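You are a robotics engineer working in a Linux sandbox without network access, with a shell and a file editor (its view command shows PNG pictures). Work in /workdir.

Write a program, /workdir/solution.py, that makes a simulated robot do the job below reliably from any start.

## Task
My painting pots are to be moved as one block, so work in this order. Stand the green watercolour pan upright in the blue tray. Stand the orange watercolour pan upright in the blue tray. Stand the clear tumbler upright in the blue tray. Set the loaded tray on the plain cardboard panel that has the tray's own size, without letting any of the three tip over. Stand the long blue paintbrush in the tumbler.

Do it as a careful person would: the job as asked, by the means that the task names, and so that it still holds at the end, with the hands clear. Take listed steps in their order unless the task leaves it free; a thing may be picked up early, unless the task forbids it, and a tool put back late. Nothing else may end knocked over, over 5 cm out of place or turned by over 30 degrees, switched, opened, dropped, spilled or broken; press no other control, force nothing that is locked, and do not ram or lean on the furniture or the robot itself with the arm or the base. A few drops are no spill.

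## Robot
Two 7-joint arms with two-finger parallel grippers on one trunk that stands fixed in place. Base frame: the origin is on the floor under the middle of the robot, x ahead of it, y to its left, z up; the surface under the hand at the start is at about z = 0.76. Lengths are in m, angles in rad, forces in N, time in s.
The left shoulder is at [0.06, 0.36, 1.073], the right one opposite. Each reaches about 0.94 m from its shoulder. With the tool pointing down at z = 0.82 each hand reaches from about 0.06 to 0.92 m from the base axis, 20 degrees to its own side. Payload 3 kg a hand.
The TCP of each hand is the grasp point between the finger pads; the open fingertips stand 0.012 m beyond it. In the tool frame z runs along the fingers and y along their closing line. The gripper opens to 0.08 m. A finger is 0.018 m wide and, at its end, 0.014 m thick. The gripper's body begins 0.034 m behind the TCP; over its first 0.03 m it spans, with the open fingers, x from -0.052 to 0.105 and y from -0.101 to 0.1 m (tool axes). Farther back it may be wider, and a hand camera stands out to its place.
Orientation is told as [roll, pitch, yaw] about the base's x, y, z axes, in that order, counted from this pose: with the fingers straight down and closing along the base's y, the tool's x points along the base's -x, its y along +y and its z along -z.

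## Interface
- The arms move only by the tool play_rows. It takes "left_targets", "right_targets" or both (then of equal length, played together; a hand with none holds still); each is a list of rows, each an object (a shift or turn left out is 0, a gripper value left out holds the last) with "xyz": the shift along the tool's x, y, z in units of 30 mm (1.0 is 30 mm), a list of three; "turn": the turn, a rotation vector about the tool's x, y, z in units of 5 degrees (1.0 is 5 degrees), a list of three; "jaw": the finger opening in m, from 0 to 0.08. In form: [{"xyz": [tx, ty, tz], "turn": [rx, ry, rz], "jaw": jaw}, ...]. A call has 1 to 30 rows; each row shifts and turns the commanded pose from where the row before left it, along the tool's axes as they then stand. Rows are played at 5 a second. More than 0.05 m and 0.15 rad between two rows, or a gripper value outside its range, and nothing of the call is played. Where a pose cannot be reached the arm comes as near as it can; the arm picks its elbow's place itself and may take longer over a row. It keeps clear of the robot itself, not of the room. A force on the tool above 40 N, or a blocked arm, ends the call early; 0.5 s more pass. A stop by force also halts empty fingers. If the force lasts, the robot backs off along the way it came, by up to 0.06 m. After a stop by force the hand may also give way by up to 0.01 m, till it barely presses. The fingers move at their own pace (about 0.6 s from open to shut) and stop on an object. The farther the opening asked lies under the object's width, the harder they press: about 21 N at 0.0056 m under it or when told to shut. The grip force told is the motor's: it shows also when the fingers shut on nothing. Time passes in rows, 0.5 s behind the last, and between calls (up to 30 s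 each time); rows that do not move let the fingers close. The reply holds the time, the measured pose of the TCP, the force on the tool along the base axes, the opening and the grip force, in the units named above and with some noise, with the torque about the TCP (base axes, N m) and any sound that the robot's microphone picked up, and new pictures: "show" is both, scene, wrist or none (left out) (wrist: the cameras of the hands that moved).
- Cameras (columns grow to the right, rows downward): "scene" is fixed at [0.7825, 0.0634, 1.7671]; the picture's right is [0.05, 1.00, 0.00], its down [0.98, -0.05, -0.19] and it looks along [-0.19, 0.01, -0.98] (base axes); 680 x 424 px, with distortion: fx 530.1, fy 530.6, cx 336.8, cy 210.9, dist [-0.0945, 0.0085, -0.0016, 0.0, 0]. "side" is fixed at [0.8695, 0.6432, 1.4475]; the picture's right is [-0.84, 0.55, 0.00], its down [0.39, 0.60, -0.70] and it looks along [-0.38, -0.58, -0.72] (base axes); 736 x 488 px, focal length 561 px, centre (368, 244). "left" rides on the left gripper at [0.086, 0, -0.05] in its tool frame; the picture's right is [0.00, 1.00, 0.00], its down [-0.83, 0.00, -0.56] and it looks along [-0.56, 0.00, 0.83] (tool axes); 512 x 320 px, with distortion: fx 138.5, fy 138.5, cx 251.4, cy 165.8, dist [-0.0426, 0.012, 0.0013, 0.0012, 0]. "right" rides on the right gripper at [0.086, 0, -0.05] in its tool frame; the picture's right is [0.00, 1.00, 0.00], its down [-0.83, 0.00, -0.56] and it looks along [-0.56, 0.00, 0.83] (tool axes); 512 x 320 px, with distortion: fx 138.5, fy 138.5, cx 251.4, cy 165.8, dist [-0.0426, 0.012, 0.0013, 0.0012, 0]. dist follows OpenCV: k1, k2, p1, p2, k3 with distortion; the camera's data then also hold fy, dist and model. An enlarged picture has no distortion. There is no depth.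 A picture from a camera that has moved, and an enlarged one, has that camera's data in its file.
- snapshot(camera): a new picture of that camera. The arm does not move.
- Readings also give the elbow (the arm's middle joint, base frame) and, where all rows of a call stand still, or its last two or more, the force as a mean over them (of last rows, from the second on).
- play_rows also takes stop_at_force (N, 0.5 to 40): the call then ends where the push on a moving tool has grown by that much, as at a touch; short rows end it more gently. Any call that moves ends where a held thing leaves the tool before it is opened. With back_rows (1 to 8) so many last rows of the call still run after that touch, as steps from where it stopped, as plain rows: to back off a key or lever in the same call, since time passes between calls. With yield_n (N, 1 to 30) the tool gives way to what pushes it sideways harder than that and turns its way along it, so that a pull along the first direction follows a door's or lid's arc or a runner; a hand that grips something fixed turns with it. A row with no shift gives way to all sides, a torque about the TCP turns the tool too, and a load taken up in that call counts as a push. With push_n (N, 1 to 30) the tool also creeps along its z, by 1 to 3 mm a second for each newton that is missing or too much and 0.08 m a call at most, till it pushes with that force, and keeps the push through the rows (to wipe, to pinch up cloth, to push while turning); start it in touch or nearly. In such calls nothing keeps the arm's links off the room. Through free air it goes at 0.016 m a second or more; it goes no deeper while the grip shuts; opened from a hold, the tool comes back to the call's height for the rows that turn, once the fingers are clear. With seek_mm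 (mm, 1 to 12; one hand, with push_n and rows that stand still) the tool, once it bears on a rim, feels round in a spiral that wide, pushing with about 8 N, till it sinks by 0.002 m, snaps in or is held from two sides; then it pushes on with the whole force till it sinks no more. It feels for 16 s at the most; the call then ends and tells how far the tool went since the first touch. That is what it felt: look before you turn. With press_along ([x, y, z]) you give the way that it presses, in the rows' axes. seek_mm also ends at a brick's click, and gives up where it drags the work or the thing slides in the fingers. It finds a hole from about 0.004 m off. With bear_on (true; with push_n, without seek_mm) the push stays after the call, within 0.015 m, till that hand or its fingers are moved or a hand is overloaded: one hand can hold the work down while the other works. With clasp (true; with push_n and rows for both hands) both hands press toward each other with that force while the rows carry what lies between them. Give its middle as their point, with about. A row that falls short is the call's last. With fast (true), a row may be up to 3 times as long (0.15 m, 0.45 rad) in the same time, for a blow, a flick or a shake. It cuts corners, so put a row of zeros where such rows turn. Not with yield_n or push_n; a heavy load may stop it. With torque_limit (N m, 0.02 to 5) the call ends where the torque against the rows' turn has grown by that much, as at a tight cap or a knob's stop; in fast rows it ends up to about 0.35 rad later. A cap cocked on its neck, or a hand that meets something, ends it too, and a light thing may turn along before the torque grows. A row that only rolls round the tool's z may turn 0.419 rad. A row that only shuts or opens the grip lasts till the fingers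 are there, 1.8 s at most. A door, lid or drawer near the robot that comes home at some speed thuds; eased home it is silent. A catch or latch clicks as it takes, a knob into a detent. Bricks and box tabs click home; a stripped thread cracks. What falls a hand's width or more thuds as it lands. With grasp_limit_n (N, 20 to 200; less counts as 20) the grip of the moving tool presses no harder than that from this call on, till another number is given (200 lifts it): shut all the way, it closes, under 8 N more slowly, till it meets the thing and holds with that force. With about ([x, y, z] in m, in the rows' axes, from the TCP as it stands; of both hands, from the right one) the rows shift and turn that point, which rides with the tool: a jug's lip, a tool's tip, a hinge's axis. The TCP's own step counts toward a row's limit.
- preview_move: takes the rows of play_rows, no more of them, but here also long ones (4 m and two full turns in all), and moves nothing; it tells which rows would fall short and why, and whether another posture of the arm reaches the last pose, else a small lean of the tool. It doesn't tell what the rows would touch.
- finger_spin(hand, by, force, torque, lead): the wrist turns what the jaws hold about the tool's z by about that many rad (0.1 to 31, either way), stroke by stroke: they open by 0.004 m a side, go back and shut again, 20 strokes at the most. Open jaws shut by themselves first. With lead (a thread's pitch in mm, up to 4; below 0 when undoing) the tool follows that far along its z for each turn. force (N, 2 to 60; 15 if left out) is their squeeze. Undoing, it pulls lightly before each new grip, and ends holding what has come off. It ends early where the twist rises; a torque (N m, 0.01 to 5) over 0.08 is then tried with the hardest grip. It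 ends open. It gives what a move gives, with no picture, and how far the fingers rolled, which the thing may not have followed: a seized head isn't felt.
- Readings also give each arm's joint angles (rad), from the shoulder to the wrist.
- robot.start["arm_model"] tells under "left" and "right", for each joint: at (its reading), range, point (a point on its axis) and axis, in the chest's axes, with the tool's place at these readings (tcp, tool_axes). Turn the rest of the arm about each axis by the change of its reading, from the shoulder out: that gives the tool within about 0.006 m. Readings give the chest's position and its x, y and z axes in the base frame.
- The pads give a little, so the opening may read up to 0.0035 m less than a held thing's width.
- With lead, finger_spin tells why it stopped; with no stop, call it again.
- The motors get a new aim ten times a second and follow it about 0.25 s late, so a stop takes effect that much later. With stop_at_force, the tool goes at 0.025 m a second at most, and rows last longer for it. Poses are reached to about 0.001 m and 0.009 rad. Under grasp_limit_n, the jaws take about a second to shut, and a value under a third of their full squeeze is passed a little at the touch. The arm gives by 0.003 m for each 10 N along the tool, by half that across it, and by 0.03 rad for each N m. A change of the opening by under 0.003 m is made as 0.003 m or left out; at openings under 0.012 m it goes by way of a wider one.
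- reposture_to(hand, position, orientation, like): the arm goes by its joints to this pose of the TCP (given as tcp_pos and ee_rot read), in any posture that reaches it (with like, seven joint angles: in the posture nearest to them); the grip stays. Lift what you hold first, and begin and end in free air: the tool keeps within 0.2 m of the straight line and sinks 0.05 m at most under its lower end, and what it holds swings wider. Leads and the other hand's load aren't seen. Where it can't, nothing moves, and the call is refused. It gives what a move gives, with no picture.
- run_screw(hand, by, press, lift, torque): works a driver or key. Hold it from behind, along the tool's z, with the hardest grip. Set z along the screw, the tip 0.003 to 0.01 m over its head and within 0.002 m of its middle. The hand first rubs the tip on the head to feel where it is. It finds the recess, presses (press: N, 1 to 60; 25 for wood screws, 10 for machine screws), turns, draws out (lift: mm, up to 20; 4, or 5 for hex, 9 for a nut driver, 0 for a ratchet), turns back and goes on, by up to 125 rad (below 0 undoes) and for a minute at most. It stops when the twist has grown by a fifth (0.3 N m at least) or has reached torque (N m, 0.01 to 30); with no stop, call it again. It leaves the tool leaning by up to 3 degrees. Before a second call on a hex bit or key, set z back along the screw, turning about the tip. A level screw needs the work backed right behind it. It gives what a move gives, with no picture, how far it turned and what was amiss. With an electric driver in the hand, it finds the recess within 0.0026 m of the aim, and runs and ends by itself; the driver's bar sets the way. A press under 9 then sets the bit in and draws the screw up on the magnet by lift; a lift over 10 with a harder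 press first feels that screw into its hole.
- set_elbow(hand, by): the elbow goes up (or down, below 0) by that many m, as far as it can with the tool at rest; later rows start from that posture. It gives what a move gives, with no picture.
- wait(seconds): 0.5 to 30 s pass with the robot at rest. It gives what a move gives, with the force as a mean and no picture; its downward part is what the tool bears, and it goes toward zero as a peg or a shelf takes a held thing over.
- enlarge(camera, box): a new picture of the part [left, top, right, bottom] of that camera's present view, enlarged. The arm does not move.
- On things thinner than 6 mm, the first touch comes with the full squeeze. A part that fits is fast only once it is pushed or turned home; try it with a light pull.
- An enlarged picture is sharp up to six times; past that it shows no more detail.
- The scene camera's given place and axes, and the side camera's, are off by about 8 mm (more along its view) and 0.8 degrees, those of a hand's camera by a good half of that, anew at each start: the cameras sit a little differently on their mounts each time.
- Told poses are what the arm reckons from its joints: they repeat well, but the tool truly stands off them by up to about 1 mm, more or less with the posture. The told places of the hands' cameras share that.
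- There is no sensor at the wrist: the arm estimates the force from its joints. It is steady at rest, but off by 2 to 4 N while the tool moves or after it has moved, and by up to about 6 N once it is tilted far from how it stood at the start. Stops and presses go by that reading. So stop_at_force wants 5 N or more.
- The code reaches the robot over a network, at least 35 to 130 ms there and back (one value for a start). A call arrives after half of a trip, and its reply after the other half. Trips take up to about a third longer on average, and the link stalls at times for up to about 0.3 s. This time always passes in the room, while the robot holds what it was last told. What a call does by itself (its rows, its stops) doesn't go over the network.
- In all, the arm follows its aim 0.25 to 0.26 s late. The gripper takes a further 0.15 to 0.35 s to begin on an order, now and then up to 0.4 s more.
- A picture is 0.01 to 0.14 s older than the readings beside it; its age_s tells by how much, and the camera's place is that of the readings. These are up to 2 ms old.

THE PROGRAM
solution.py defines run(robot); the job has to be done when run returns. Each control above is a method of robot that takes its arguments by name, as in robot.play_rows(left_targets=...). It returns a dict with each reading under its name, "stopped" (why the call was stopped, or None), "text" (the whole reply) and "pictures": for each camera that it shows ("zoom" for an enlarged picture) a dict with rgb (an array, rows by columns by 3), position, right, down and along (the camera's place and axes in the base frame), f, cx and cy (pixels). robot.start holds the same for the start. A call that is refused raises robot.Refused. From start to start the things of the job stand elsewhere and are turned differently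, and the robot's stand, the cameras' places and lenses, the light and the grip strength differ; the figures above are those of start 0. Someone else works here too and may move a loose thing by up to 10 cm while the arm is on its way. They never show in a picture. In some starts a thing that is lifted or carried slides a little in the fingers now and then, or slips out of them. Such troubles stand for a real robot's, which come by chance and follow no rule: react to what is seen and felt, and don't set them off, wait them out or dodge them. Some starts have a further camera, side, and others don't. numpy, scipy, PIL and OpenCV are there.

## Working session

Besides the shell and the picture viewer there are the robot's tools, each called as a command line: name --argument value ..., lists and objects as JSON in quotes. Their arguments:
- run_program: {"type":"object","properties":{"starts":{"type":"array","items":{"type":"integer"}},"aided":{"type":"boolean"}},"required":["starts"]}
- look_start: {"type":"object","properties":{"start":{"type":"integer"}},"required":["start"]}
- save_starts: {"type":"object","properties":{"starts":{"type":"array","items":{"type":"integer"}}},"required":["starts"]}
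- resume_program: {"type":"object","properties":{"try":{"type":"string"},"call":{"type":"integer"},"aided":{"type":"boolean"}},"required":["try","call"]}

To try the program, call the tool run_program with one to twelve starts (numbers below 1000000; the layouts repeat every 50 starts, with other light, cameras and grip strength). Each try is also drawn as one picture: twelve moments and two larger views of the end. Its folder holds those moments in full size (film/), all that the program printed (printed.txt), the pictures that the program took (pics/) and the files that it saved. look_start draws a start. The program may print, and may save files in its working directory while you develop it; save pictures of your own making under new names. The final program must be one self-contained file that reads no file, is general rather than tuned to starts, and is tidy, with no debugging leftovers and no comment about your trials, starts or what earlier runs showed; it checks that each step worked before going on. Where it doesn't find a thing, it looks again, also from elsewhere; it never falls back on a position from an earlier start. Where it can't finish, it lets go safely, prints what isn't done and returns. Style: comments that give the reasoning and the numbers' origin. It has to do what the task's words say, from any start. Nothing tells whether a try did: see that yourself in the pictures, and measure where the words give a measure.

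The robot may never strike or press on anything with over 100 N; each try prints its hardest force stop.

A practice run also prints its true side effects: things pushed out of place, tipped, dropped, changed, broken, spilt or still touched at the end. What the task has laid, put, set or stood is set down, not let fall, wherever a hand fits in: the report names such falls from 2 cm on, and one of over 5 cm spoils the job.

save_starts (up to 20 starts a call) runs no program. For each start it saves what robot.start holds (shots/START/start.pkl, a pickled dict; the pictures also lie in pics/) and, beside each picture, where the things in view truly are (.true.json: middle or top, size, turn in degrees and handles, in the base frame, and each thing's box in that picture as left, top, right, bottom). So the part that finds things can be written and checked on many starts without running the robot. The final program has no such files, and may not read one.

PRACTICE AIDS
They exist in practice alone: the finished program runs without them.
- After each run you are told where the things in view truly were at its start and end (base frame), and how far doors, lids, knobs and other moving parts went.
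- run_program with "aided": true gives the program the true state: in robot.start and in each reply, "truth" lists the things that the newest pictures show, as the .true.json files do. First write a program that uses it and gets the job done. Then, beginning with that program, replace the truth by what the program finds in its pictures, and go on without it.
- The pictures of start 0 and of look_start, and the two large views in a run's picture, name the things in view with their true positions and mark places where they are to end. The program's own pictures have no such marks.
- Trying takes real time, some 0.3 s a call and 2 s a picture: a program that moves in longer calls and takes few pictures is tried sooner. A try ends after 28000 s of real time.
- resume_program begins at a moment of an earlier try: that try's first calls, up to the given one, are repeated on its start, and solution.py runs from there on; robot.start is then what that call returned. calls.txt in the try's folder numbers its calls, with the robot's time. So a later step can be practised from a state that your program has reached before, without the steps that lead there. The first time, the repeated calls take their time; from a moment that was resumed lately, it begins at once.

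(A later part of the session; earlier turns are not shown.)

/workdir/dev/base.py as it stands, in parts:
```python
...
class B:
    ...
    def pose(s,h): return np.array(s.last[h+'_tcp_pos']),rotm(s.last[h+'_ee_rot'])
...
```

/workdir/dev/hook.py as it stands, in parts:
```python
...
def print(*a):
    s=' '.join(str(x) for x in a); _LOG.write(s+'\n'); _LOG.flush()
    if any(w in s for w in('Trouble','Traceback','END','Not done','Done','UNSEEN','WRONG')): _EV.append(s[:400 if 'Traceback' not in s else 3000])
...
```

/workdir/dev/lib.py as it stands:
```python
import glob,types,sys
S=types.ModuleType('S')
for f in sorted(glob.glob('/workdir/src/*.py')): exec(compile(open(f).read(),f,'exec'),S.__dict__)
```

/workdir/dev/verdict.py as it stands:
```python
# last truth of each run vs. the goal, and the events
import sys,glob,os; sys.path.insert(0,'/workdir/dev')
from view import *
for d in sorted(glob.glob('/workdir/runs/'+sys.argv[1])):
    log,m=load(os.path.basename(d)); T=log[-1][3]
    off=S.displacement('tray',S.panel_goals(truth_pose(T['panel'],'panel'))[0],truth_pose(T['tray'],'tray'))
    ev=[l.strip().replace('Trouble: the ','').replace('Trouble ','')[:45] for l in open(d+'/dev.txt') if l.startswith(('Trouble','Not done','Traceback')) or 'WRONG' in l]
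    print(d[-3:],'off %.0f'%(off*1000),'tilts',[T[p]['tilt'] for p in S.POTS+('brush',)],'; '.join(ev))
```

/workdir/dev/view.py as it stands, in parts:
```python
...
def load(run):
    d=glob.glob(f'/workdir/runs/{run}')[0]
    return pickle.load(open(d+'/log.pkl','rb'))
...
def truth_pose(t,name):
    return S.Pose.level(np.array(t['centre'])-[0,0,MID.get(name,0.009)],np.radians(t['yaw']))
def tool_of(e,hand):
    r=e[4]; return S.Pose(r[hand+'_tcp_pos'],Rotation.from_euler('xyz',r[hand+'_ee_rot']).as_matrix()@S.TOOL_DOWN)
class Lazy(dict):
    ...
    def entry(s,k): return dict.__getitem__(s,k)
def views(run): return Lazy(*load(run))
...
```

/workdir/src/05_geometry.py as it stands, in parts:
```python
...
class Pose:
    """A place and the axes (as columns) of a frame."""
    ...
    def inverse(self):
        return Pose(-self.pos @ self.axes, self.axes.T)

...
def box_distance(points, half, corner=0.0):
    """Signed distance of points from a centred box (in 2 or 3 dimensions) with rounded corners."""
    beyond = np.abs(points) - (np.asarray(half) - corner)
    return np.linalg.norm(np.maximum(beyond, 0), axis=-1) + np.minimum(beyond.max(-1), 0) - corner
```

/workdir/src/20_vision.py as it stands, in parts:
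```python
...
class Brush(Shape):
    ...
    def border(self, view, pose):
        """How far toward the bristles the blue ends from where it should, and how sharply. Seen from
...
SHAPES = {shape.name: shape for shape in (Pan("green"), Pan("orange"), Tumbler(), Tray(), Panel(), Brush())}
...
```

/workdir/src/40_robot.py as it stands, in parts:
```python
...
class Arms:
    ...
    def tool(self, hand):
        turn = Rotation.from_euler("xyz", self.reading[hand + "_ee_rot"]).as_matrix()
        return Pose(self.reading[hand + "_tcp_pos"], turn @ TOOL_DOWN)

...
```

run_program --starts '[250,223,205,219,221,209,228,202,203,204,206,207]' --aided true

```text
start 250: the program ran to its end; ended at 268 s after 159 calls; force stops 0; side effects: none; picture: runs/023_start250/film.png
truly, at the start (base frame, m): green watercolour pan middle [0.74, 0.35, 0.769], turned -90.0 degrees; parts tray top [0.714, 0.1, 0.764], turned -6.0 degrees; orange watercolour pan middle [0.567, 0.357, 0.769], turned -170.0 degrees; tumbler middle [0.765, -0.034, 0.802], turned -17.0 degrees; parts tray middle [0.714, 0.1, 0.775], turned -6.0 degrees; cardboard panel top [0.624, -0.259, 0.763], turned 46.0 degrees; art brush middle [0.577, 0.16, 0.765], turned 80.0 degrees; water glass top [0.765, -0.034, 0.772], turned -17.0 degrees; cardboard panel middle [0.624, -0.259, 0.761], turned 46.0 degrees
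truly, at the end (base frame, m): green watercolour pan middle [0.653, -0.225, 0.776], turned 148.0 degrees; parts tray top [0.625, -0.259, 0.767], turned -134.0 degrees; orange watercolour pan middle [0.643, -0.269, 0.776], turned 68.0 degrees; tumbler middle [0.588, -0.277, 0.809], turned -164.0 degrees; parts tray middle [0.625, -0.259, 0.778], turned -134.0 degrees; cardboard panel top [0.624, -0.259, 0.763], turned 46.0 degrees; art brush middle [0.626, -0.285, 0.873], turned -13.0 degrees; water glass top [0.588, -0.277, 0.779], turned -164.0 degrees; cardboard panel middle [0.624, -0.259, 0.761], turned 46.0 degrees
truly, parts that move: springy stick end turns from 0 (shut) to 12 (open) degrees: -0 at the start, -0 to -0 on the way, -0 at the end; confirm push button slides from 0 (shut) to 2 (open) mm: -0 at the start, -0 to -0 on the way, -0 at the end; front note roller turns from 0 (shut) to 360 (open) degrees: 0 at the start, 0 to 0 on the way, 0 at the end
Done.
END calls 159 pics 68 clock 268.4 cpu 49

start 223: the program ran to its end; ended at 243 s after 159 calls; force stops 0; side effects: none; picture: runs/023_start223/film.png
truly, at the start (base frame, m): green watercolour pan middle [0.592, 0.476, 0.769], turned 2.0 degrees; parts tray top [0.594, -0.032, 0.764], turned 81.0 degrees; orange watercolour pan middle [0.581, 0.281, 0.769], turned -6.0 degrees; tumbler middle [0.649, -0.293, 0.802], turned 72.0 degrees; parts tray middle [0.594, -0.032, 0.775], turned 81.0 degrees; cardboard panel top [0.487, -0.376, 0.763], turned -92.0 degrees; art brush middle [0.488, -0.128, 0.765], turned -85.0 degrees; water glass top [0.649, -0.293, 0.772], turned 72.0 degrees; cardboard panel middle [0.487, -0.376, 0.761], turned -92.0 degrees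; glue rod middle [0.777, -0.295, 0.763], turned -92.0 degrees; glue rod middle [0.779, -0.32, 0.763], turned -89.0 degrees; sanding block middle [0.745, -0.47, 0.775], turned -88.0 degrees; cardboard cash card middle [0.75, 0.285, 0.761], turned -95.0 degrees; short craft stick middle [0.805, -0.215, 0.761], turned 0.0 degrees; short bamboo peg middle [0.8, -0.245, 0.762], turned -8.0 degrees; cardboard cash card middle [0.765, 0.175, 0.761], turned -82.0 degrees
truly, at the end (base frame, m): green watercolour pan middle [0.494, -0.331, 0.776], turned 6.0 degrees; parts tray top [0.488, -0.376, 0.767], turned 87.0 degrees; orange watercolour pan middle [0.468, -0.369, 0.776], turned -2.0 degrees; tumbler middle [0.499, -0.413, 0.809], turned 75.0 degrees; parts tray middle [0.488, -0.376, 0.778], turned 87.0 degrees; cardboard panel top [0.487, -0.376, 0.763], turned -92.0 degrees; art brush middle [0.5, -0.452, 0.873], turned -90.0 degrees; water glass top [0.499, -0.413, 0.779], turned 75.0 degrees; cardboard panel middle [0.487, -0.376, 0.761], turned -92.0 degrees
truly, parts that move: confirm push button slides from 0 (shut) to 2 (open) mm: -0 at the start, -0 to -0 on the way, -0 at the end; springy stick end turns from 0 (shut) to 12 (open) degrees: -0 at the start, -0 to -0 on the way, -0 at the end
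Trouble (small slide noted) tray
Trouble (small slide noted) tray
Trouble (small slide noted) tray
Trouble (small slide noted) tray
Done.
END calls 159 pics 70 clock 242.5 cpu 33

start 205: the program ran to its end; ended at 288 s after 182 calls; force stops 1, the hardest at 40 N; side effects: none; picture: runs/023_start205/film.png
truly, at the start (base frame, m): green watercolour pan middle [0.759, 0.135, 0.769], turned 1.0 degrees; parts tray top [0.74, 0.05, 0.764], turned 0.0 degrees; orange watercolour pan middle [0.614, 0.356, 0.769], turned 95.0 degrees; tumbler middle [0.735, -0.32, 0.802], turned -5.0 degrees; parts tray middle [0.74, 0.05, 0.775], turned 0.0 degrees; cardboard panel top [0.667, -0.463, 0.763], turned 25.0 degrees; art brush middle [0.599, -0.019, 0.765], turned -70.0 degrees; water glass top [0.735, -0.32, 0.772], turned -5.0 degrees; cardboard panel middle [0.667, -0.463, 0.761], turned 25.0 degrees; cardboard cash card middle [0.85, 0.235, 0.761], turned -95.0 degrees
truly, at the end (base frame, m): green watercolour pan middle [0.663, -0.44, 0.776], turned -152.0 degrees; parts tray top [0.667, -0.464, 0.767], turned -155.0 degrees; orange watercolour pan middle [0.709, -0.447, 0.776], turned -59.0 degrees; tumbler middle [0.639, -0.491, 0.809], turned 176.0 degrees; parts tray middle [0.667, -0.464, 0.778], turned -155.0 degrees; cardboard panel top [0.667, -0.463, 0.763], turned 25.0 degrees; art brush middle [0.645, -0.529, 0.873], turned -80.0 degrees; water glass top [0.639, -0.491, 0.779], turned 176.0 degrees; cardboard panel middle [0.667, -0.463, 0.761], turned 25.0 degrees
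truly, parts that move: springy stick end turns from 0 (shut) to 12 (open) degrees: -0 at the start, -0 to -0 on the way, -0 at the end; confirm push button slides from 0 (shut) to 2 (open) mm: -0 at the start, -0 to -0 on the way, -0 at the end; glue gun trigger slides from 0 (shut) to 9 (open) mm: -0 at the start, -0 to -0 on the way, -0 at the end
Trouble: the orange pan has slid out of sight
Done.
END calls 182 pics 79 clock 288.3 cpu 53

start 219: the program ran to its end; ended at 262 s after 161 calls; force stops 0; side effects: none; picture: runs/023_start219/film.png
truly, at the start (base frame, m): green watercolour pan middle [0.72, 0.256, 0.769], turned 81.0 degrees; parts tray top [0.68, 0.133, 0.764], turned -86.0 degrees; orange watercolour pan middle [0.629, 0.272, 0.769], turned -88.0 degrees; tumbler middle [0.65, -0.179, 0.802], turned 57.0 degrees; parts tray middle [0.68, 0.133, 0.775], turned -86.0 degrees; cardboard panel top [0.623, -0.424, 0.763], turned 163.0 degrees; art brush middle [0.536, -0.103, 0.765], turned 105.0 degrees; water glass top [0.65, -0.179, 0.772], turned 57.0 degrees; cardboard cash card middle [0.8, 0.235, 0.761], turned -95.0 degrees; cardboard cash card middle [0.815, 0.125, 0.761], turned -82.0 degrees; cardboard panel middle [0.623, -0.424, 0.761], turned 163.0 degrees; cardboard strip middle [0.805, 0.34, 0.761], turned -2.0 degrees; cardboard trimming middle [0.785, 0.005, 0.761], turned -102.0 degrees; cardboard trimming middle [0.82, 0.035, 0.761], turned -55.0 degrees; blank cardboard key middle [0.882, 0.098, 0.761], turned -98.0 degrees; cardboard trimming middle [0.778, -0.07, 0.761], turned -82.0 degrees
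truly, at the end (base frame, m): green watercolour pan middle [0.666, -0.442, 0.776], turned 148.0 degrees; parts tray top [0.622, -0.424, 0.767], turned -18.0 degrees; orange watercolour pan middle [0.635, -0.407, 0.776], turned -35.0 degrees; tumbler middle [0.586, -0.426, 0.809], turned 112.0 degrees; parts tray middle [0.622, -0.424, 0.778], turned -18.0 degrees; cardboard panel top [0.623, -0.424, 0.763], turned 163.0 degrees; art brush middle [0.573, -0.39, 0.873], turned 109.0 degrees; water glass top [0.586, -0.426, 0.779], turned 112.0 degrees; cardboard panel middle [0.623, -0.424, 0.761], turned 163.0 degrees
truly, parts that move: front note roller turns from 0 (shut) to 360 (open) degrees: 0 at the start, 0 to 0 on the way, 0 at the end; springy stick end turns from 0 (shut) to 12 (open) degrees: -0 at the start, -0 to -0 on the way, -0 at the end; confirm push button slides from 0 (shut) to 2 (open) mm: -0 at the start, -0 to -0 on the way, -0 at the end; note flap turns from 0 (shut) to 140 (open) degrees: -0 at the start, -0 to -0 on the way, -0 at the end
Done.
END calls 161 pics 71 clock 261.6 cpu 53

start 221: the program ran to its end; ended at 295 s after 180 calls; force stops 0; side effects: none; picture: runs/023_start221/film.png
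truly, at the start (base frame, m): green watercolour pan middle [0.691, 0.3, 0.769], turned -96.0 degrees; parts tray top [0.74, 0.073, 0.764], turned 173.0 degrees; orange watercolour pan middle [0.623, 0.172, 0.769], turned 179.0 degrees; tumbler middle [0.716, -0.146, 0.802], turned -62.0 degrees; parts tray middle [0.74, 0.073, 0.775], turned 173.0 degrees; cardboard panel top [0.691, -0.422, 0.763], turned -162.0 degrees; art brush middle [0.599, -0.084, 0.765], turned 98.0 degrees; water glass top [0.716, -0.146, 0.772], turned -62.0 degrees; cardboard panel middle [0.691, -0.422, 0.761], turned -162.0 degrees
truly, at the end (base frame, m): green watercolour pan middle [0.7, -0.439, 0.776], turned 114.0 degrees; parts tray top [0.689, -0.423, 0.767], turned 18.0 degrees; orange watercolour pan middle [0.73, -0.404, 0.776], turned 29.0 degrees; tumbler middle [0.646, -0.421, 0.809], turned 137.0 degrees; parts tray middle [0.689, -0.423, 0.778], turned 18.0 degrees; cardboard panel top [0.691, -0.422, 0.763], turned -162.0 degrees; art brush middle [0.645, -0.46, 0.873], turned -89.0 degrees; water glass top [0.646, -0.421, 0.779], turned 137.0 degrees; cardboard panel middle [0.691, -0.422, 0.761], turned -162.0 degrees
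truly, parts that move: springy stick end turns from 0 (shut) to 12 (open) degrees: -0 at the start, -0 to -0 on the way, -0 at the end; front note roller turns from 0 (shut) to 360 (open) degrees: 0 at the start, 0 to 0 on the way, 0 at the end; glue gun trigger slides from 0 (shut) to 9 (open) mm: -0 at the start, -0 to -0 on the way, -0 at the end
Trouble (small slide noted) tray
      [168] UNSEEN SLIDE brush [ 0.1 -0.7 -5.3] tilt 10
      [171] UNSEEN SLIDE brush [ 0.3 -5.6 -1.4] tilt 9
      [174] UNSEEN SLIDE brush [ 0.4 -5.3 -0.6] tilt 10
Done.
END calls 180 pics 74 clock 295.4 cpu 60

start 209: the program ran to its end; ended at 265 s after 151 calls; force stops 0; side effects: none; picture: runs/023_start209/film.png
truly, at the start (base frame, m): green watercolour pan middle [0.582, 0.517, 0.769], turned -93.0 degrees; parts tray top [0.686, 0.187, 0.764], turned 124.0 degrees; orange watercolour pan middle [0.689, 0.414, 0.769], turned 92.0 degrees; tumbler middle [0.747, -0.049, 0.802], turned -123.0 degrees; parts tray middle [0.686, 0.187, 0.775], turned 124.0 degrees; cardboard panel top [0.688, -0.287, 0.763], turned 96.0 degrees; art brush middle [0.547, -0.054, 0.765], turned 60.0 degrees; water glass top [0.747, -0.049, 0.772], turned -123.0 degrees; cardboard panel middle [0.688, -0.287, 0.761], turned 96.0 degrees; short craft stick middle [0.855, -0.165, 0.761], turned 0.0 degrees; glue rod middle [0.827, -0.245, 0.763], turned -92.0 degrees; short bamboo peg middle [0.85, -0.195, 0.762], turned -8.0 degrees; cardboard trimming middle [0.778, 0.03, 0.761], turned -82.0 degrees; glue rod middle [0.829, -0.27, 0.763], turned -89.0 degrees; springy stick end middle [0.869, -0.165, 0.761], turned to -0.0 degrees (shut 0.0, open 12.0); confirm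 key middle [0.89, -0.021, 0.761], turned -61.0 degrees
truly, at the end (base frame, m): green watercolour pan middle [0.689, -0.334, 0.776], turned -116.0 degrees; parts tray top [0.688, -0.287, 0.767], turned 96.0 degrees; orange watercolour pan middle [0.709, -0.291, 0.776], turned 68.0 degrees; tumbler middle [0.67, -0.253, 0.809], turned -171.0 degrees; parts tray middle [0.688, -0.287, 0.778], turned 96.0 degrees; cardboard panel top [0.688, -0.287, 0.763], turned 96.0 degrees; art brush middle [0.709, -0.251, 0.873], turned 1.0 degrees; water glass top [0.67, -0.253, 0.779], turned -171.0 degrees
truly, parts that move: springy stick end turns from 0 (shut) to 12 (open) degrees: -0 at the start, -0 to -0 on the way, -0 at the end; front note roller turns from 0 (shut) to 360 (open) degrees: 0 at the start, 0 to 0 on the way, 0 at the end; note flap turns from 0 (shut) to 140 (open) degrees: -0 at the start, -0 to -0 on the way, -0 at the end; confirm push button slides from 0 (shut) to 2 (open) mm: -0 at the start, -0 to -0 on the way, -0 at the end; glue gun trigger slides from 0 (shut) to 9 (open) mm: -0 at the start, -0 to -0 on the way, -0 at the end
Done.
END calls 151 pics 66 clock 265.3 cpu 55

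start 228: the program ran to its end; ended at 301 s after 176 calls; force stops 0; side effects: none; picture: runs/023_start228/film.png
truly, at the start (base frame, m): green watercolour pan middle [0.593, 0.359, 0.769], turned 171.0 degrees; parts tray top [0.72, 0.184, 0.764], turned -94.0 degrees; orange watercolour pan middle [0.661, 0.479, 0.769], turned -88.0 degrees; tumbler middle [0.726, 0.018, 0.802], turned -166.0 degrees; parts tray middle [0.72, 0.184, 0.775], turned -94.0 degrees; cardboard panel top [0.613, -0.345, 0.763], turned -44.0 degrees; art brush middle [0.592, 0.147, 0.765], turned 79.0 degrees; water glass top [0.726, 0.018, 0.772], turned -166.0 degrees; cardboard panel middle [0.613, -0.345, 0.761], turned -44.0 degrees; cardboard trimming middle [0.828, 0.03, 0.761], turned -82.0 degrees; short craft stick middle [0.905, -0.165, 0.761], turned 0.0 degrees; glue rod middle [0.877, -0.245, 0.763], turned -92.0 degrees; glue rod middle [0.879, -0.27, 0.763], turned -89.0 degrees; short bamboo peg middle [0.9, -0.195, 0.762], turned -8.0 degrees
truly, at the end (base frame, m): green watercolour pan middle [0.591, -0.355, 0.776], turned 43.0 degrees; parts tray top [0.613, -0.345, 0.767], turned 136.0 degrees; orange watercolour pan middle [0.606, -0.311, 0.776], turned 144.0 degrees; tumbler middle [0.649, -0.36, 0.809], turned 65.0 degrees; parts tray middle [0.613, -0.345, 0.778], turned 136.0 degrees; cardboard panel top [0.613, -0.345, 0.763], turned -45.0 degrees; art brush middle [0.651, -0.399, 0.873], turned -88.0 degrees; water glass top [0.649, -0.36, 0.779], turned 65.0 degrees; cardboard panel middle [0.613, -0.345, 0.761], turned -45.0 degrees
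truly, parts that move: springy stick end turns from 0 (shut) to 12 (open) degrees: -0 at the start, -0 to -0 on the way, -0 at the end
Done.
END calls 176 pics 70 clock 301.2 cpu 33

start 202: the program ran to its end; ended at 297 s after 175 calls; force stops 0; side effects: none; picture: runs/023_start202/film.png
truly, at the start (base frame, m): green watercolour pan middle [0.608, 0.443, 0.769], turned 91.0 degrees; parts tray top [0.716, 0.164, 0.764], turned -94.0 degrees; orange watercolour pan middle [0.545, 0.368, 0.769], turned 10.0 degrees; tumbler middle [0.723, 0.018, 0.802], turned 120.0 degrees; parts tray middle [0.716, 0.164, 0.775], turned -94.0 degrees; cardboard panel top [0.65, -0.17, 0.763], turned 54.0 degrees; art brush middle [0.555, 0.122, 0.765], turned -68.0 degrees; water glass top [0.723, 0.018, 0.772], turned 120.0 degrees; cardboard panel middle [0.65, -0.17, 0.761], turned 54.0 degrees; cardboard trimming middle [0.778, 0.03, 0.761], turned -82.0 degrees; short craft stick middle [0.855, -0.165, 0.761], turned 0.0 degrees; cardboard cash card middle [0.8, 0.335, 0.761], turned -95.0 degrees; glue rod middle [0.827, -0.245, 0.763], turned -92.0 degrees; cardboard strip middle [0.805, 0.44, 0.761], turned -2.0 degrees; short bamboo peg middle [0.85, -0.195, 0.762], turned -8.0 degrees; glue rod middle [0.829, -0.27, 0.763], turned -89.0 degrees
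truly, at the end (base frame, m): green watercolour pan middle [0.677, -0.128, 0.776], turned 58.0 degrees; parts tray top [0.651, -0.168, 0.767], turned -127.0 degrees; orange watercolour pan middle [0.673, -0.178, 0.776], turned -20.0 degrees; tumbler middle [0.621, -0.192, 0.809], turned 89.0 degrees; parts tray middle [0.651, -0.168, 0.778], turned -127.0 degrees; cardboard panel top [0.65, -0.17, 0.763], turned 54.0 degrees; art brush middle [0.637, -0.227, 0.873], turned -64.0 degrees; water glass top [0.621, -0.192, 0.779], turned 89.0 degrees
truly, parts that move: springy stick end turns from 0 (shut) to 12 (open) degrees: -0 at the start, -0 to -0 on the way, -0 at the end; front note roller turns from 0 (shut) to 360 (open) degrees: 0 at the start, 0 to 0 on the way, 0 at the end; confirm push button slides from 0 (shut) to 2 (open) mm: -0 at the start, -0 to -0 on the way, -0 at the end
Trouble (small slide noted) green pan
      [138] UNSEEN SLIDE brush [ 1.8 -4.8 -1.2] tilt 12
      [141] UNSEEN SLIDE brush [ 1.8 -4.6 -1.8] tilt 12
Trouble: the brush met something on its way into the tumbler
Done.
END calls 175 pics 72 clock 296.8 cpu 33

start 203: the program ran to its end; ended at 249 s after 163 calls; force stops 0; side effects: none; picture: runs/023_start203/film.png
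truly, at the start (base frame, m): green watercolour pan middle [0.676, 0.422, 0.769], turned 1.0 degrees; parts tray top [0.669, 0.19, 0.764], turned 20.0 degrees; orange watercolour pan middle [0.527, 0.479, 0.769], turned 1.0 degrees; tumbler middle [0.672, -0.024, 0.802], turned -147.0 degrees; parts tray middle [0.669, 0.19, 0.775], turned 20.0 degrees; cardboard panel top [0.648, -0.179, 0.763], turned -78.0 degrees; art brush middle [0.557, 0.132, 0.765], turned -88.0 degrees; water glass top [0.672, -0.024, 0.772], turned -147.0 degrees; cardboard panel middle [0.648, -0.179, 0.761], turned -78.0 degrees; cardboard trimming middle [0.778, 0.03, 0.761], turned -82.0 degrees; short craft stick middle [0.855, -0.165, 0.761], turned 0.0 degrees; cardboard trimming middle [0.785, 0.105, 0.761], turned -102.0 degrees; glue rod middle [0.827, -0.245, 0.763], turned -92.0 degrees; short bamboo peg middle [0.85, -0.195, 0.762], turned -8.0 degrees; springy stick end middle [0.869, -0.165, 0.761], turned to -0.0 degrees (shut 0.0, open 12.0); glue rod middle [0.829, -0.27, 0.763], turned -89.0 degrees
truly, at the end (base frame, m): green watercolour pan middle [0.642, -0.135, 0.776], turned -97.0 degrees; parts tray top [0.648, -0.179, 0.767], turned -78.0 degrees; orange watercolour pan middle [0.625, -0.178, 0.776], turned -100.0 degrees; tumbler middle [0.666, -0.213, 0.809], turned 111.0 degrees; parts tray middle [0.648, -0.179, 0.778], turned -78.0 degrees; cardboard panel top [0.648, -0.179, 0.763], turned -78.0 degrees; art brush middle [0.681, -0.249, 0.873], turned -69.0 degrees; water glass top [0.666, -0.213, 0.779], turned 111.0 degrees
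truly, parts that move: springy stick end turns from 0 (shut) to 12 (open) degrees: -0 at the start, -0 to -0 on the way, -0 at the end; note flap turns from 0 (shut) to 140 (open) degrees: -0 at the start, -0 to -0 on the way, -0 at the end; front note roller turns from 0 (shut) to 360 (open) degrees: 0 at the start, 0 to 0 on the way, 0 at the end; confirm push button slides from 0 (shut) to 2 (open) mm: -0 at the start, -0 to -0 on the way, -0 at the end
Done.
END calls 163 pics 75 clock 249.2 cpu 36

start 204: the program ran to its end; ended at 233 s after 144 calls; force stops 0; side effects: none; picture: runs/023_start204/film.png
truly, at the start (base frame, m): green watercolour pan middle [0.552, 0.403, 0.769], turned 86.0 degrees; parts tray top [0.619, 0.069, 0.764], turned 152.0 degrees; orange watercolour pan middle [0.52, 0.2, 0.769], turned -96.0 degrees; tumbler middle [0.673, -0.113, 0.802], turned 39.0 degrees; parts tray middle [0.619, 0.069, 0.775], turned 152.0 degrees; cardboard panel top [0.566, -0.341, 0.763], turned -66.0 degrees; art brush middle [0.5, 0.0, 0.765], turned -90.0 degrees; water glass top [0.673, -0.113, 0.772], turned 39.0 degrees; cardboard panel middle [0.566, -0.341, 0.761], turned -66.0 degrees; short craft stick middle [0.805, -0.265, 0.761], turned 0.0 degrees; glue rod middle [0.777, -0.345, 0.763], turned -92.0 degrees; short bamboo peg middle [0.8, -0.295, 0.762], turned -8.0 degrees; glue rod middle [0.779, -0.37, 0.763], turned -89.0 degrees; springy stick end middle [0.819, -0.265, 0.761], turned to -0.0 degrees (shut 0.0, open 12.0); cardboard trimming middle [0.728, -0.07, 0.761], turned -82.0 degrees; confirm key middle [0.84, -0.121, 0.761], turned -61.0 degrees
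truly, at the end (base frame, m): green watercolour pan middle [0.583, -0.386, 0.776], turned 43.0 degrees; parts tray top [0.568, -0.342, 0.767], turned 114.0 degrees; orange watercolour pan middle [0.59, -0.339, 0.776], turned -138.0 degrees; tumbler middle [0.54, -0.311, 0.809], turned -3.0 degrees; parts tray middle [0.568, -0.342, 0.778], turned 114.0 degrees; cardboard panel top [0.566, -0.341, 0.763], turned -66.0 degrees; art brush middle [0.543, -0.35, 0.873], turned -86.0 degrees; water glass top [0.54, -0.311, 0.779], turned -3.0 degrees; cardboard panel middle [0.566, -0.341, 0.761], turned -66.0 degrees
truly, parts that move: springy stick end turns from 0 (shut) to 12 (open) degrees: -0 at the start, -0 to -0 on the way, -0 at the end; front note roller turns from 0 (shut) to 360 (open) degrees: 0 at the start, 0 to 0 on the way, 0 at the end; confirm push button slides from 0 (shut) to 2 (open) mm: -0 at the start, -0 to -0 on the way, -0 at the end
Done.
END calls 144 pics 64 clock 233.2 cpu 26

start 206: the program ran to its end; ended at 238 s after 153 calls; force stops 0; side effects: none; picture: runs/023_start206/film.png
truly, at the start (base frame, m): green watercolour pan middle [0.629, 0.383, 0.769], turned -96.0 degrees; parts tray top [0.692, 0.128, 0.764], turned 109.0 degrees; orange watercolour pan middle [0.51, 0.282, 0.769], turned 93.0 degrees; tumbler middle [0.635, -0.022, 0.802], turned 12.0 degrees; parts tray middle [0.692, 0.128, 0.775], turned 109.0 degrees; cardboard panel top [0.567, -0.302, 0.763], turned -114.0 degrees; art brush middle [0.523, 0.095, 0.765], turned -111.0 degrees; water glass top [0.635, -0.022, 0.772], turned 12.0 degrees; cardboard panel middle [0.567, -0.302, 0.761], turned -114.0 degrees; short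 craft stick middle [0.855, -0.215, 0.761], turned 0.0 degrees; glue rod middle [0.827, -0.295, 0.763], turned -92.0 degrees; short bamboo peg middle [0.85, -0.245, 0.762], turned -8.0 degrees; cardboard trimming middle [0.778, -0.02, 0.761], turned -82.0 degrees; glue rod middle [0.829, -0.32, 0.763], turned -89.0 degrees; springy stick end middle [0.869, -0.215, 0.761], turned to -0.0 degrees (shut 0.0, open 12.0); cardboard cash card middle [0.8, 0.285, 0.761], turned -95.0 degrees
truly, at the end (base frame, m): green watercolour pan middle [0.589, -0.261, 0.776], turned 43.0 degrees; parts tray top [0.567, -0.302, 0.767], turned -114.0 degrees; orange watercolour pan middle [0.549, -0.288, 0.776], turned -128.0 degrees; tumbler middle [0.561, -0.339, 0.809], turned 150.0 degrees; parts tray middle [0.567, -0.302, 0.778], turned -114.0 degrees; cardboard panel top [0.567, -0.302, 0.763], turned -114.0 degrees; art brush middle [0.55, -0.376, 0.873], turned -107.0 degrees; water glass top [0.561, -0.339, 0.779], turned 150.0 degrees; cardboard panel middle [0.567, -0.302, 0.761], turned -114.0 degrees
truly, parts that move: springy stick end turns from 0 (shut) to 12 (open) degrees: -0 at the start, -0 to -0 on the way, -0 at the end; front note roller turns from 0 (shut) to 360 (open) degrees: 0 at the start, 0 to 0 on the way, 0 at the end; note flap turns from 0 (shut) to 140 (open) degrees: -0 at the start, -0 to -0 on the way, -0 at the end
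Done.
END calls 153 pics 67 clock 238.4 cpu 34

start 207: the program ran to its end; ended at 218 s after 147 calls; force stops 0; side effects: none; picture: runs/023_start207/film.png
truly, at the start (base frame, m): green watercolour pan middle [0.693, 0.298, 0.769], turned 101.0 degrees; parts tray top [0.544, 0.147, 0.764], turned 14.0 degrees; orange watercolour pan middle [0.53, 0.33, 0.769], turned -90.0 degrees; tumbler middle [0.632, -0.164, 0.802], turned -179.0 degrees; parts tray middle [0.544, 0.147, 0.775], turned 14.0 degrees; cardboard panel top [0.611, -0.326, 0.763], turned -175.0 degrees; art brush middle [0.48, -0.072, 0.765], turned -63.0 degrees; water glass top [0.632, -0.164, 0.772], turned -179.0 degrees; cardboard panel middle [0.611, -0.326, 0.761], turned -175.0 degrees; cardboard cash card middle [0.75, 0.335, 0.761], turned -95.0 degrees; cardboard cash card middle [0.765, 0.225, 0.761], turned -82.0 degrees; cardboard trimming middle [0.77, 0.135, 0.761], turned -55.0 degrees; cardboard trimming middle [0.735, 0.105, 0.761], turned -102.0 degrees; cardboard strip middle [0.755, 0.44, 0.761], turned -2.0 degrees; short craft stick middle [0.805, -0.165, 0.761], turned 0.0 degrees; blank cardboard key middle [0.832, 0.198, 0.761], turned -98.0 degrees
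truly, at the end (base frame, m): green watercolour pan middle [0.658, -0.326, 0.776], turned 95.0 degrees; parts tray top [0.611, -0.327, 0.767], turned 6.0 degrees; orange watercolour pan middle [0.616, -0.307, 0.776], turned -96.0 degrees; tumbler middle [0.576, -0.343, 0.809], turned 174.0 degrees; parts tray middle [0.611, -0.327, 0.778], turned 6.0 degrees; cardboard panel top [0.611, -0.326, 0.763], turned -175.0 degrees; art brush middle [0.598, -0.375, 0.873], turned -57.0 degrees; water glass top [0.576, -0.343, 0.779], turned 174.0 degrees; cardboard panel middle [0.611, -0.326, 0.761], turned -175.0 degrees
truly, parts that move: springy stick end turns from 0 (shut) to 12 (open) degrees: -0 at the start, -0 to -0 on the way, -0 at the end; glue gun switch slides from 0 (shut) to 7 (open) mm: -0 at the start, -0 to -0 on the way, -0 at the end
Done.
END calls 147 pics 66 clock 218.4 cpu 27
```

```bash
cd /workdir; python dev/verdict.py '023*'; echo; grep -B6 -A6 "passed its" runs/023_start205/dev.txt | cut -c1-130,240-400; echo; grep -B3 -A8 "met something on its way into" runs/023_start202/dev.txt | cut -c1-150; echo; sed -n '/Now setting/,/release/p' runs/023_start223/dev.txt | grep "held\|follow" | cut -c1-130
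```

```text
202 off 4 tilts [0, 0, 0, 56] (small slide noted) green pan; brush met something on its way into the tumbl
203 off 0 tilts [0, 0, 0, 56] 
204 off 2 tilts [0, 0, 0, 55] 
205 off 1 tilts [0, 0, 0, 55] orange pan has slid out of sight
206 off 0 tilts [0, 0, 0, 54] 
207 off 3 tilts [0, 0, 0, 56] 
209 off 0 tilts [0, 0, 0, 55] 
219 off 3 tilts [0, 0, 0, 55] 
221 off 2 tilts [0, 0, 0, 54] (small slide noted) tray
223 off 3 tilts [0, 0, 0, 55] (small slide noted) tray; (small slide noted) tray; (small slide noted) tray; (small slide noted) tray; (small slide noted) tray
228 off 2 tilts [0, 0, 0, 54] 
250 off 1 tilts [0, 0, 0, 55] 

   [51] t=106.7 release 
      [52] truth green pan: [0.734, 0.029, 0.812] 2.0 -> [0.733, 0.028, 0.773] 2.0 tilt 0
   [52] t=106.7 look left tray True err [0.5 0.3] 0.0deg
   [53] t=106.7 look left green pan True err [0.6 0. ]
Now standing the orange pan in the tray
   [55] t=113.0 look left orange pan True err [0.2 0.2]
      [60] t=120.2 STOPPED: stopped in row 1 (left hand): the force on the tool passed its limit at 40 N (the readings are from afst_force': [2.2, 2.2, -0.6], 'left_finger_gap': 0.0422, 'left_grip_force': 35.3}
      [61] held orange pan: centre in tool [-0.4 -0.8  9.5] yaw 95.0 tilt 0 z [0.76, 0.778]
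      [63] held orange pan: centre in tool [ 0.3 -0.5 53. ] yaw 94.0 tilt 0 z [0.76, 0.778]
Trouble: the orange pan has slid out of sight
      [64] t=124.3 STOPPED: stopped in row 5 (left hand): the force on the tool changed by as much as was asked; the commanded posrist_force': [-0.1, 0.7, 0.8], 'left_finger_gap': 0.0432, 'left_grip_force': 0.0}
   [66] t=127.6 release 
Now finding the orange pan

      [141] UNSEEN SLIDE brush [ 1.8 -4.6 -1.8] tilt 12
   [141] t=223.5 follow slid=False at [ 0.632 -0.235  0.996] gap 0.008
      [142] t=225.4 STOPPED: stopped in row 4 (right hand): the force on the tool changed by as much as was asked; the commanded pose now lies on the 
Trouble: the brush met something on its way into the tumbler
   [148] t=245.9 release 
Now finding the brush
      [151] truth brush: [0.634, -0.242, 0.978] -76.0 -> [0.559, 0.11, 0.765] -68.0 tilt 0
   [151] t=254.5 look left brush True err [-0.8  0.1] 0.6deg
Now standing the brush in the tumbler
   [154] t=264.0 look right brush True err [-0.1 -0.1] 0.4deg
      [160] held brush: centre in tool [-14.6   0.3   8.7] yaw -67.0 tilt 1 z [0.76, 0.77]
      [163] held brush: centre in tool [-14.3  -0.4   8.5] yaw -67.0 tilt 1 z [0.784, 0.795]

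      [102] held tray: centre in tool [ 38.1 -48.3  25.8] yaw 81.0 tilt 0 z [0.76, 0.79]
      [104] held tray: centre in tool [ 36.9 -48.2  26.8] yaw 81.0 tilt 2 z [0.769, 0.806]
   [104] t=167.6 follow slid=False at [0.554 0.021 0.798] gap 0.0027
      [108] held tray: centre in tool [ 37.2 -48.4  28.5] yaw 83.0 tilt 4 z [0.766, 0.807]
   [108] t=171.8 follow slid=False at [ 0.523 -0.073  0.798] gap 0.0027
      [110] held tray: centre in tool [ 35.8 -48.1  30. ] yaw 86.0 tilt 6 z [0.765, 0.811]
   [110] t=176.2 follow slid=True at [ 0.467 -0.249  0.8  ] gap 0.0027
      [112] held tray: centre in tool [ 31.2 -47.8  34. ] yaw 87.0 tilt 7 z [0.763, 0.812]
   [112] t=179.1 follow slid=True at [ 0.441 -0.329  0.801] gap 0.0027
      [114] held tray: centre in tool [ 28.1 -48.2  36.8] yaw 88.0 tilt 7 z [0.763, 0.811]
   [114] t=180.4 follow slid=True at [ 0.441 -0.329  0.8  ] gap 0.0027
      [116] held tray: centre in tool [ 25.3 -48.2  39.7] yaw 88.0 tilt 6 z [0.763, 0.81]
   [116] t=181.9 follow slid=True at [ 0.442 -0.329  0.8  ] gap 0.0027
      [118] held tray: centre in tool [ 21.  -48.5  41.2] yaw 87.0 tilt 6 z [0.763, 0.81]
   [118] t=183.3 follow slid=True at [ 0.44  -0.329  0.8  ] gap 0.0027
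      [120] held tray: centre in tool [ 21.  -48.2  41.8] yaw 87.0 tilt 2 z [0.771, 0.808]
   [120] t=184.7 follow slid=False at [ 0.442 -0.329  0.8  ] gap 0.0027
```

```bash
cd /workdir; cat > dev/t28.py <<'E'
import sys,glob,os; sys.path.insert(0,'/workdir/dev')
from view import *
sh=S.SHAPES['brush']; quiet=[]
for d in sorted(sum((glob.glob('/workdir/runs/'+p) for p in sys.argv[1:]),[])):
    run=os.path.basename(d); V=views(run); seen={s[0] for s in pickle.load(open(d+'/sights.pkl','rb'))}; out=[]; first=True; big=False
    for n in list(V.keys()):
        e=V.entry(n); h=e[5].get('holding')
        if not h: first=True
        if not h or h[0]!='brush' or n in seen or h[3][0,0]<0: continue
        v,e=V[n]; pose=S.Pose(*e[5]['things']['brush']); t=e[3]['brush']
        off,sharp=sh.border(v,pose)
        if first: first=False; continue
        dd=(np.array(t['centre'])-pose(0.005*S.UP))@pose.axes*1000
        # true pitch from the vertical extent
        ext=t['foot_top_z'][1]-t['foot_top_z'][0]
        out.append(f"{n}: off {off*1000:.1f} d[{dd[0]:.0f},{dd[2]:.0f}] tilt {t['tilt']}/{np.degrees(pose.tilt):.0f} ext {ext*1000:.0f}")
        if np.linalg.norm(dd)>2.5 or abs(off)>0.003: big=True
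        else: quiet.append(off*1000)
    if big: print(run,*out,sep=' | ')
print(len(quiet),np.percentile(quiet,[0,1,5,50,95,99,100]))
E
python dev/t28.py '01[6789]*' '02*'
```

```text
017_start101 | 127: off 0.0 d[-0,1] tilt 0/0 ext 10 | 130: off 4.3 d[4,-1] tilt 65/65 ext 208 | 133: off 4.3 d[4,-0] tilt 65/65 ext 207
017_start102 | 128: off 12.0 d[-1,-1] tilt 3/0 ext 10 | 131: off 0.5 d[-1,-0] tilt 65/65 ext 208 | 134: off 0.8 d[-1,0] tilt 65/65 ext 208
017_start105 | 156: off 1.0 d[-0,0] tilt 2/0 ext 11 | 159: off -4.7 d[1,-5] tilt 75/65 ext 220 | 178: off 1.5 d[-0,0] tilt 17/0 ext 13 | 180: off 2.0 d[-0,-0] tilt 66/65 ext 209 | 183: off 2.5 d[0,-0] tilt 66/65 ext 209
017_start109 | 199: off -0.2 d[1,1] tilt 2/0 ext 11 | 201: off 1.3 d[1,0] tilt 65/65 ext 208 | 205: off 3.3 d[3,1] tilt 65/65 ext 209
017_start110 | 128: off -3.2 d[0,-3] tilt 7/0 ext 36 | 131: off -2.0 d[-1,-2] tilt 72/65 ext 217 | 134: off -2.5 d[-0,-1] tilt 72/65 ext 217
018_start112 | 190: off 0.3 d[-1,0] tilt 1/0 ext 10 | 207: off 0.3 d[-1,0] tilt 0/0 ext 10 | 209: off 2.8 d[1,-0] tilt 65/65 ext 208 | 214: off 3.5 d[2,-0] tilt 65/65 ext 208
018_start114 | 139: off -0.2 d[-1,-0] tilt 2/0 ext 11 | 143: off 3.3 d[3,0] tilt 65/65 ext 207 | 148: off 3.3 d[3,0] tilt 65/65 ext 208
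018_start117 | 143: off -5.0 d[0,-3] tilt 8/0 ext 39 | 146: off -2.7 d[2,-2] tilt 73/65 ext 218 | 178: off -0.7 d[0,-0] tilt 38/0 ext 14 | 181: off 0.8 d[-0,-1] tilt 70/65 ext 210 | 184: off 0.8 d[-1,-0] tilt 70/65 ext 209
018_start120 | 153: off 1.0 d[1,1] tilt 1/0 ext 10 | 155: off 12.5 d[1,-11] tilt 57/34 ext 195 | 173: off 0.0 d[-1,-1] tilt 1/0 ext 10 | 175: off 1.3 d[-0,-1] tilt 34/34 ext 135 | 177: off 1.8 d[-0,-1] tilt 65/65 ext 209 | 181: off 3.0 d[1,-1] tilt 65/65 ext 209
019_start126 | 152: off 1.0 d[2,-0] tilt 2/0 ext 11 | 155: off 1.5 d[-0,1] tilt 65/65 ext 208 | 158: off 1.0 d[-1,1] tilt 65/65 ext 208
019_start155 | 144: off 1.5 d[2,-1] tilt 4/0 ext 25 | 147: off 2.0 d[2,-2] tilt 69/65 ext 213 | 151: off 1.8 d[2,-1] tilt 69/65 ext 214
021_start162 | 147: off -0.2 d[-1,0] tilt 3/0 ext 11 | 149: off 0.0 d[0,0] tilt 3/0 ext 10 | 152: off 0.5 d[-1,0] tilt 3/0 ext 10 | 170: off 1.5 d[-0,-0] tilt 1/0 ext 10 | 173: off 2.8 d[-1,-0] tilt 65/65 ext 208 | 176: off 3.0 d[-1,-0] tilt 65/65 ext 208
023_start202 | 135: off 0.5 d[0,0] tilt 2/0 ext 10 | 138: off -5.2 d[1,-5] tilt 77/65 ext 221 | 141: off -5.0 d[0,-5] tilt 77/65 ext 221 | 163: off 0.8 d[-0,0] tilt 1/0 ext 11 | 166: off 1.5 d[0,0] tilt 65/65 ext 208 | 169: off 2.3 d[1,0] tilt 65/65 ext 209
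023_start221 | 147: off -1.7 d[0,0] tilt 2/0 ext 11 | 149: off -1.0 d[0,-0] tilt 1/0 ext 12 | 152: off 0.0 d[0,-0] tilt 1/0 ext 12 | 168: off -4.5 d[1,-5] tilt 10/0 ext 48 | 171: off -3.5 d[1,-6] tilt 74/65 ext 220 | 174: off -3.2 d[2,-5] tilt 75/65 ext 219
023_start223 | 147: off 1.3 d[0,0] tilt 2/0 ext 12 | 149: off 2.3 d[0,-0] tilt 65/65 ext 208 | 153: off 4.8 d[2,-1] tilt 65/65 ext 209
223 [-2.5  -2.19 -1.5   0.75  2.25  2.5   2.75]
```

```bash
cd /workdir; cat > dev/t29.py <<'E'
import sys,glob,os; sys.path.insert(0,'/workdir/dev')
from view import *
rows=[]
for d in sorted(sum((glob.glob('/workdir/runs/'+p) for p in sys.argv[1:]),[])):
    run=os.path.basename(d); V=views(run); cur=None
    for n in list(V.keys()):
        e=V.entry(n); h=e[5].get('holding')
        if not h or h[0]!='tray': cur=None; continue
        T=e[3]; tool=tool_of(e,h[1]); tr=truth_pose(T['tray'],'tray')
        if cur is None:
            loc={p:tr.inverse()(np.array(T[p]['centre'])) for p in S.POTS}
            if not all(S.box_distance(l[:2],S.TRAY_HALF)<0 for l in loc.values()): continue
            px,py,_=tr.inverse()(tool.pos)
            cur=dict(run=run,dx=abs(loc['tumbler'][0]-px),dy=abs(loc['tumbler'][1]-py),px=px*np.sign(loc['tumbler'][0]),f=e[4][h[1]+'_grip_force'],t=[],z=[]); rows.append(cur)
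        cur['t'].append(T['tray']['tilt']); cur['z'].append(T['tray']['foot_top_z'][0])
for r in sorted(rows,key=lambda r:r['dx']):
    if r['dx']>0.056 or max(r['t'])>3: print(r['run'][:3],r['run'][-3:],'dx %.0f dy %.0f px %.0f f %.0f'%(r['dx']*1e3,r['dy']*1e3,r['px']*1e3,r['f']),r['t'],min(r['z'][1:] or [0]))
print(len(rows),np.percentile([r['f'] for r in rows],[0,10,50,90,100]))
E
python dev/t29.py '01[89]*' '02[123]*'
```

```text
021 169 dx 46 dy 36 px -12 f 27 [0, 1, 1, 1, 1, 4, 1] 0.769
018 112 dx 48 dy 35 px -12 f 28 [0, 1, 0, 1, 4, 8, 1, 1] 0.763
021 125 dx 51 dy 37 px -12 f 26 [0, 1, 0, 1, 1, 7, 1, 1] 0.764
018 114 dx 81 dy 61 px -45 f 33 [0, 1, 1, 1, 1] 0.774
021 164 dx 82 dy 61 px -45 f 28 [0, 1, 1, 1, 1] 0.773
023 223 dx 82 dy 61 px -46 f 21 [0, 2, 4, 6, 7, 7, 6, 6, 2] 0.763
018 117 dx 83 dy 64 px -45 f 41 [0, 1, 1, 1, 1] 0.773
021 168 dx 83 dy 61 px -48 f 39 [0, 1, 0, 1, 0] 0.774
022 173 dx 83 dy 63 px -45 f 32 [0, 0, 1, 1, 5, 1] 0.766
018 118 dx 83 dy 57 px -42 f 25 [0, 1, 5, 1] 0.766
022 173 dx 83 dy 64 px -45 f 33 [0, 1, 1] 0.774
022 173 dx 83 dy 65 px -46 f 33 [0, 0, 1, 1, 1] 0.772
019 151 dx 84 dy 57 px -46 f 23 [0, 1, 1, 1, 2] 0.772
019 128 dx 84 dy 61 px -47 f 34 [0, 1, 1, 1, 1, 1, 1, 1, 1] 0.771
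022 173 dx 84 dy 65 px -45 f 32 [0, 1, 1] 0.776
023 221 dx 85 dy 62 px -46 f 24 [0, 0, 6, 1, 1, 1, 1] 0.761
022 173 dx 85 dy 64 px -46 f 32 [0, 1, 1] 0.775
018 118 dx 86 dy 59 px -48 f 25 [0, 1, 0] 0.76
023 250 dx 86 dy 63 px -48 f 21 [0, 1, 1, 2, 3, 3] 0.768
021 150 dx 87 dy 63 px -48 f 34 [0, 1, 0, 1, 1, 1] 0.771
019 150 dx 87 dy 63 px -48 f 34 [0, 1, 0] 0.76
023 228 dx 87 dy 62 px -50 f 40 [0, 1, 1, 1, 1, 1, 1] 0.773
018 123 dx 87 dy 63 px -50 f 37 [0, 3, 3, 3, 3] 0.768
019 150 dx 87 dy 63 px -45 f 34 [0, 1, 1, 7, 1, 1] 0.76
018 113 dx 88 dy 62 px -49 f 28 [0, 1, 1, 1, 2, 2] 0.772
64 [20.4  21.4  33.3  42.18 45.2 ]
```

```bash
cd /workdir; cat dev/t7.py; cat dev/data.py | head -30
```

```text
import sys; sys.path.insert(0,'dev')
from lib import S; from data import *; import time
K={'green':'green pan','orange':'orange pan'}
def things_of(T):
    return {K.get(n,n):S.Pose.level([t['centre'][0],t['centre'][1],0.76],np.radians(t['yaw'])) for n,t in T.items()}
PAN={9:(0.688,-0.287,96),12:(0.708,-0.469,-136),26:(0.619,-0.43,-66),11:(0.58,-0.35,30)}
def start_things(i):
    _,T=start_pics(i); th=things_of(T)
    if 'panel' not in th: x,y,a=PAN[i]; th['panel']=S.Pose.level([x,y,0.76],np.radians(a))
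    return th
if __name__=='__main__':
    t=time.time()
    for g,s,p in S.layouts(())[::4]: print(round(g,1),{k:np.round(v*1000,1).tolist() for k,v in s.items()},np.round(p,4))
    print(time.time()-t)
    for i in range(30):
        th=start_things(i); t=time.time(); c,b=S.loading_plan(th,[]); t1=time.time()-t
        msg=''
        if b:
            st=dict(th,**{p:S.slot_pose(th['tray'],b[p]) for p in S.POTS})
            w=S.transfers('tray',st,S.panel_goals(th['panel']))[0]
            st=S.after_move(st,'tray',w.goal)
            B=S.transfers('brush',st,S.brush_goals(st['tumbler']))
            msg=f'tray {w.hand} {w.cost:.1f} yaw {w.pick.yaw:.1f}->{w.place.yaw:.1f} | brush '+(f'{B[0].hand} {B[0].cost:.1f} {B[0].pick.yaw:.1f},{B[0].pick.tilt:.1f}->{B[0].place.yaw:.1f},{B[0].place.tilt:.2f}' if B else 'NONE')
        print(i,round(c,1),b and [np.round(v*1000).astype(int).tolist() for v in b.values()],round(t1,1),msg,round(time.time()-t-t1,1))
import pickle, glob, json, numpy as np
NAMES={'green watercolour pan':'green','orange watercolour pan':'orange','tumbler':'tumbler','parts tray':'tray','cardboard panel':'panel','art brush':'brush'}
def tdict(things): return {NAMES[t['name']]:t for t in things if t['name'] in NAMES and 'centre' in t}
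def start_pics(i):
    s=pickle.load(open(f'/workdir/shots/{i}/start.pkl','rb')); T={}
    for f in glob.glob(f'/workdir/shots/{i}/pics/*.true.json'): T.update(tdict(json.load(open(f))['things']))
    return s['pictures'],T
def run_log(d):
    log=pickle.load(open(d+'/log.pkl','rb')); T={}
    for _,_,st,_ in log: T.update(tdict(st['truth']))
    return log,T
```

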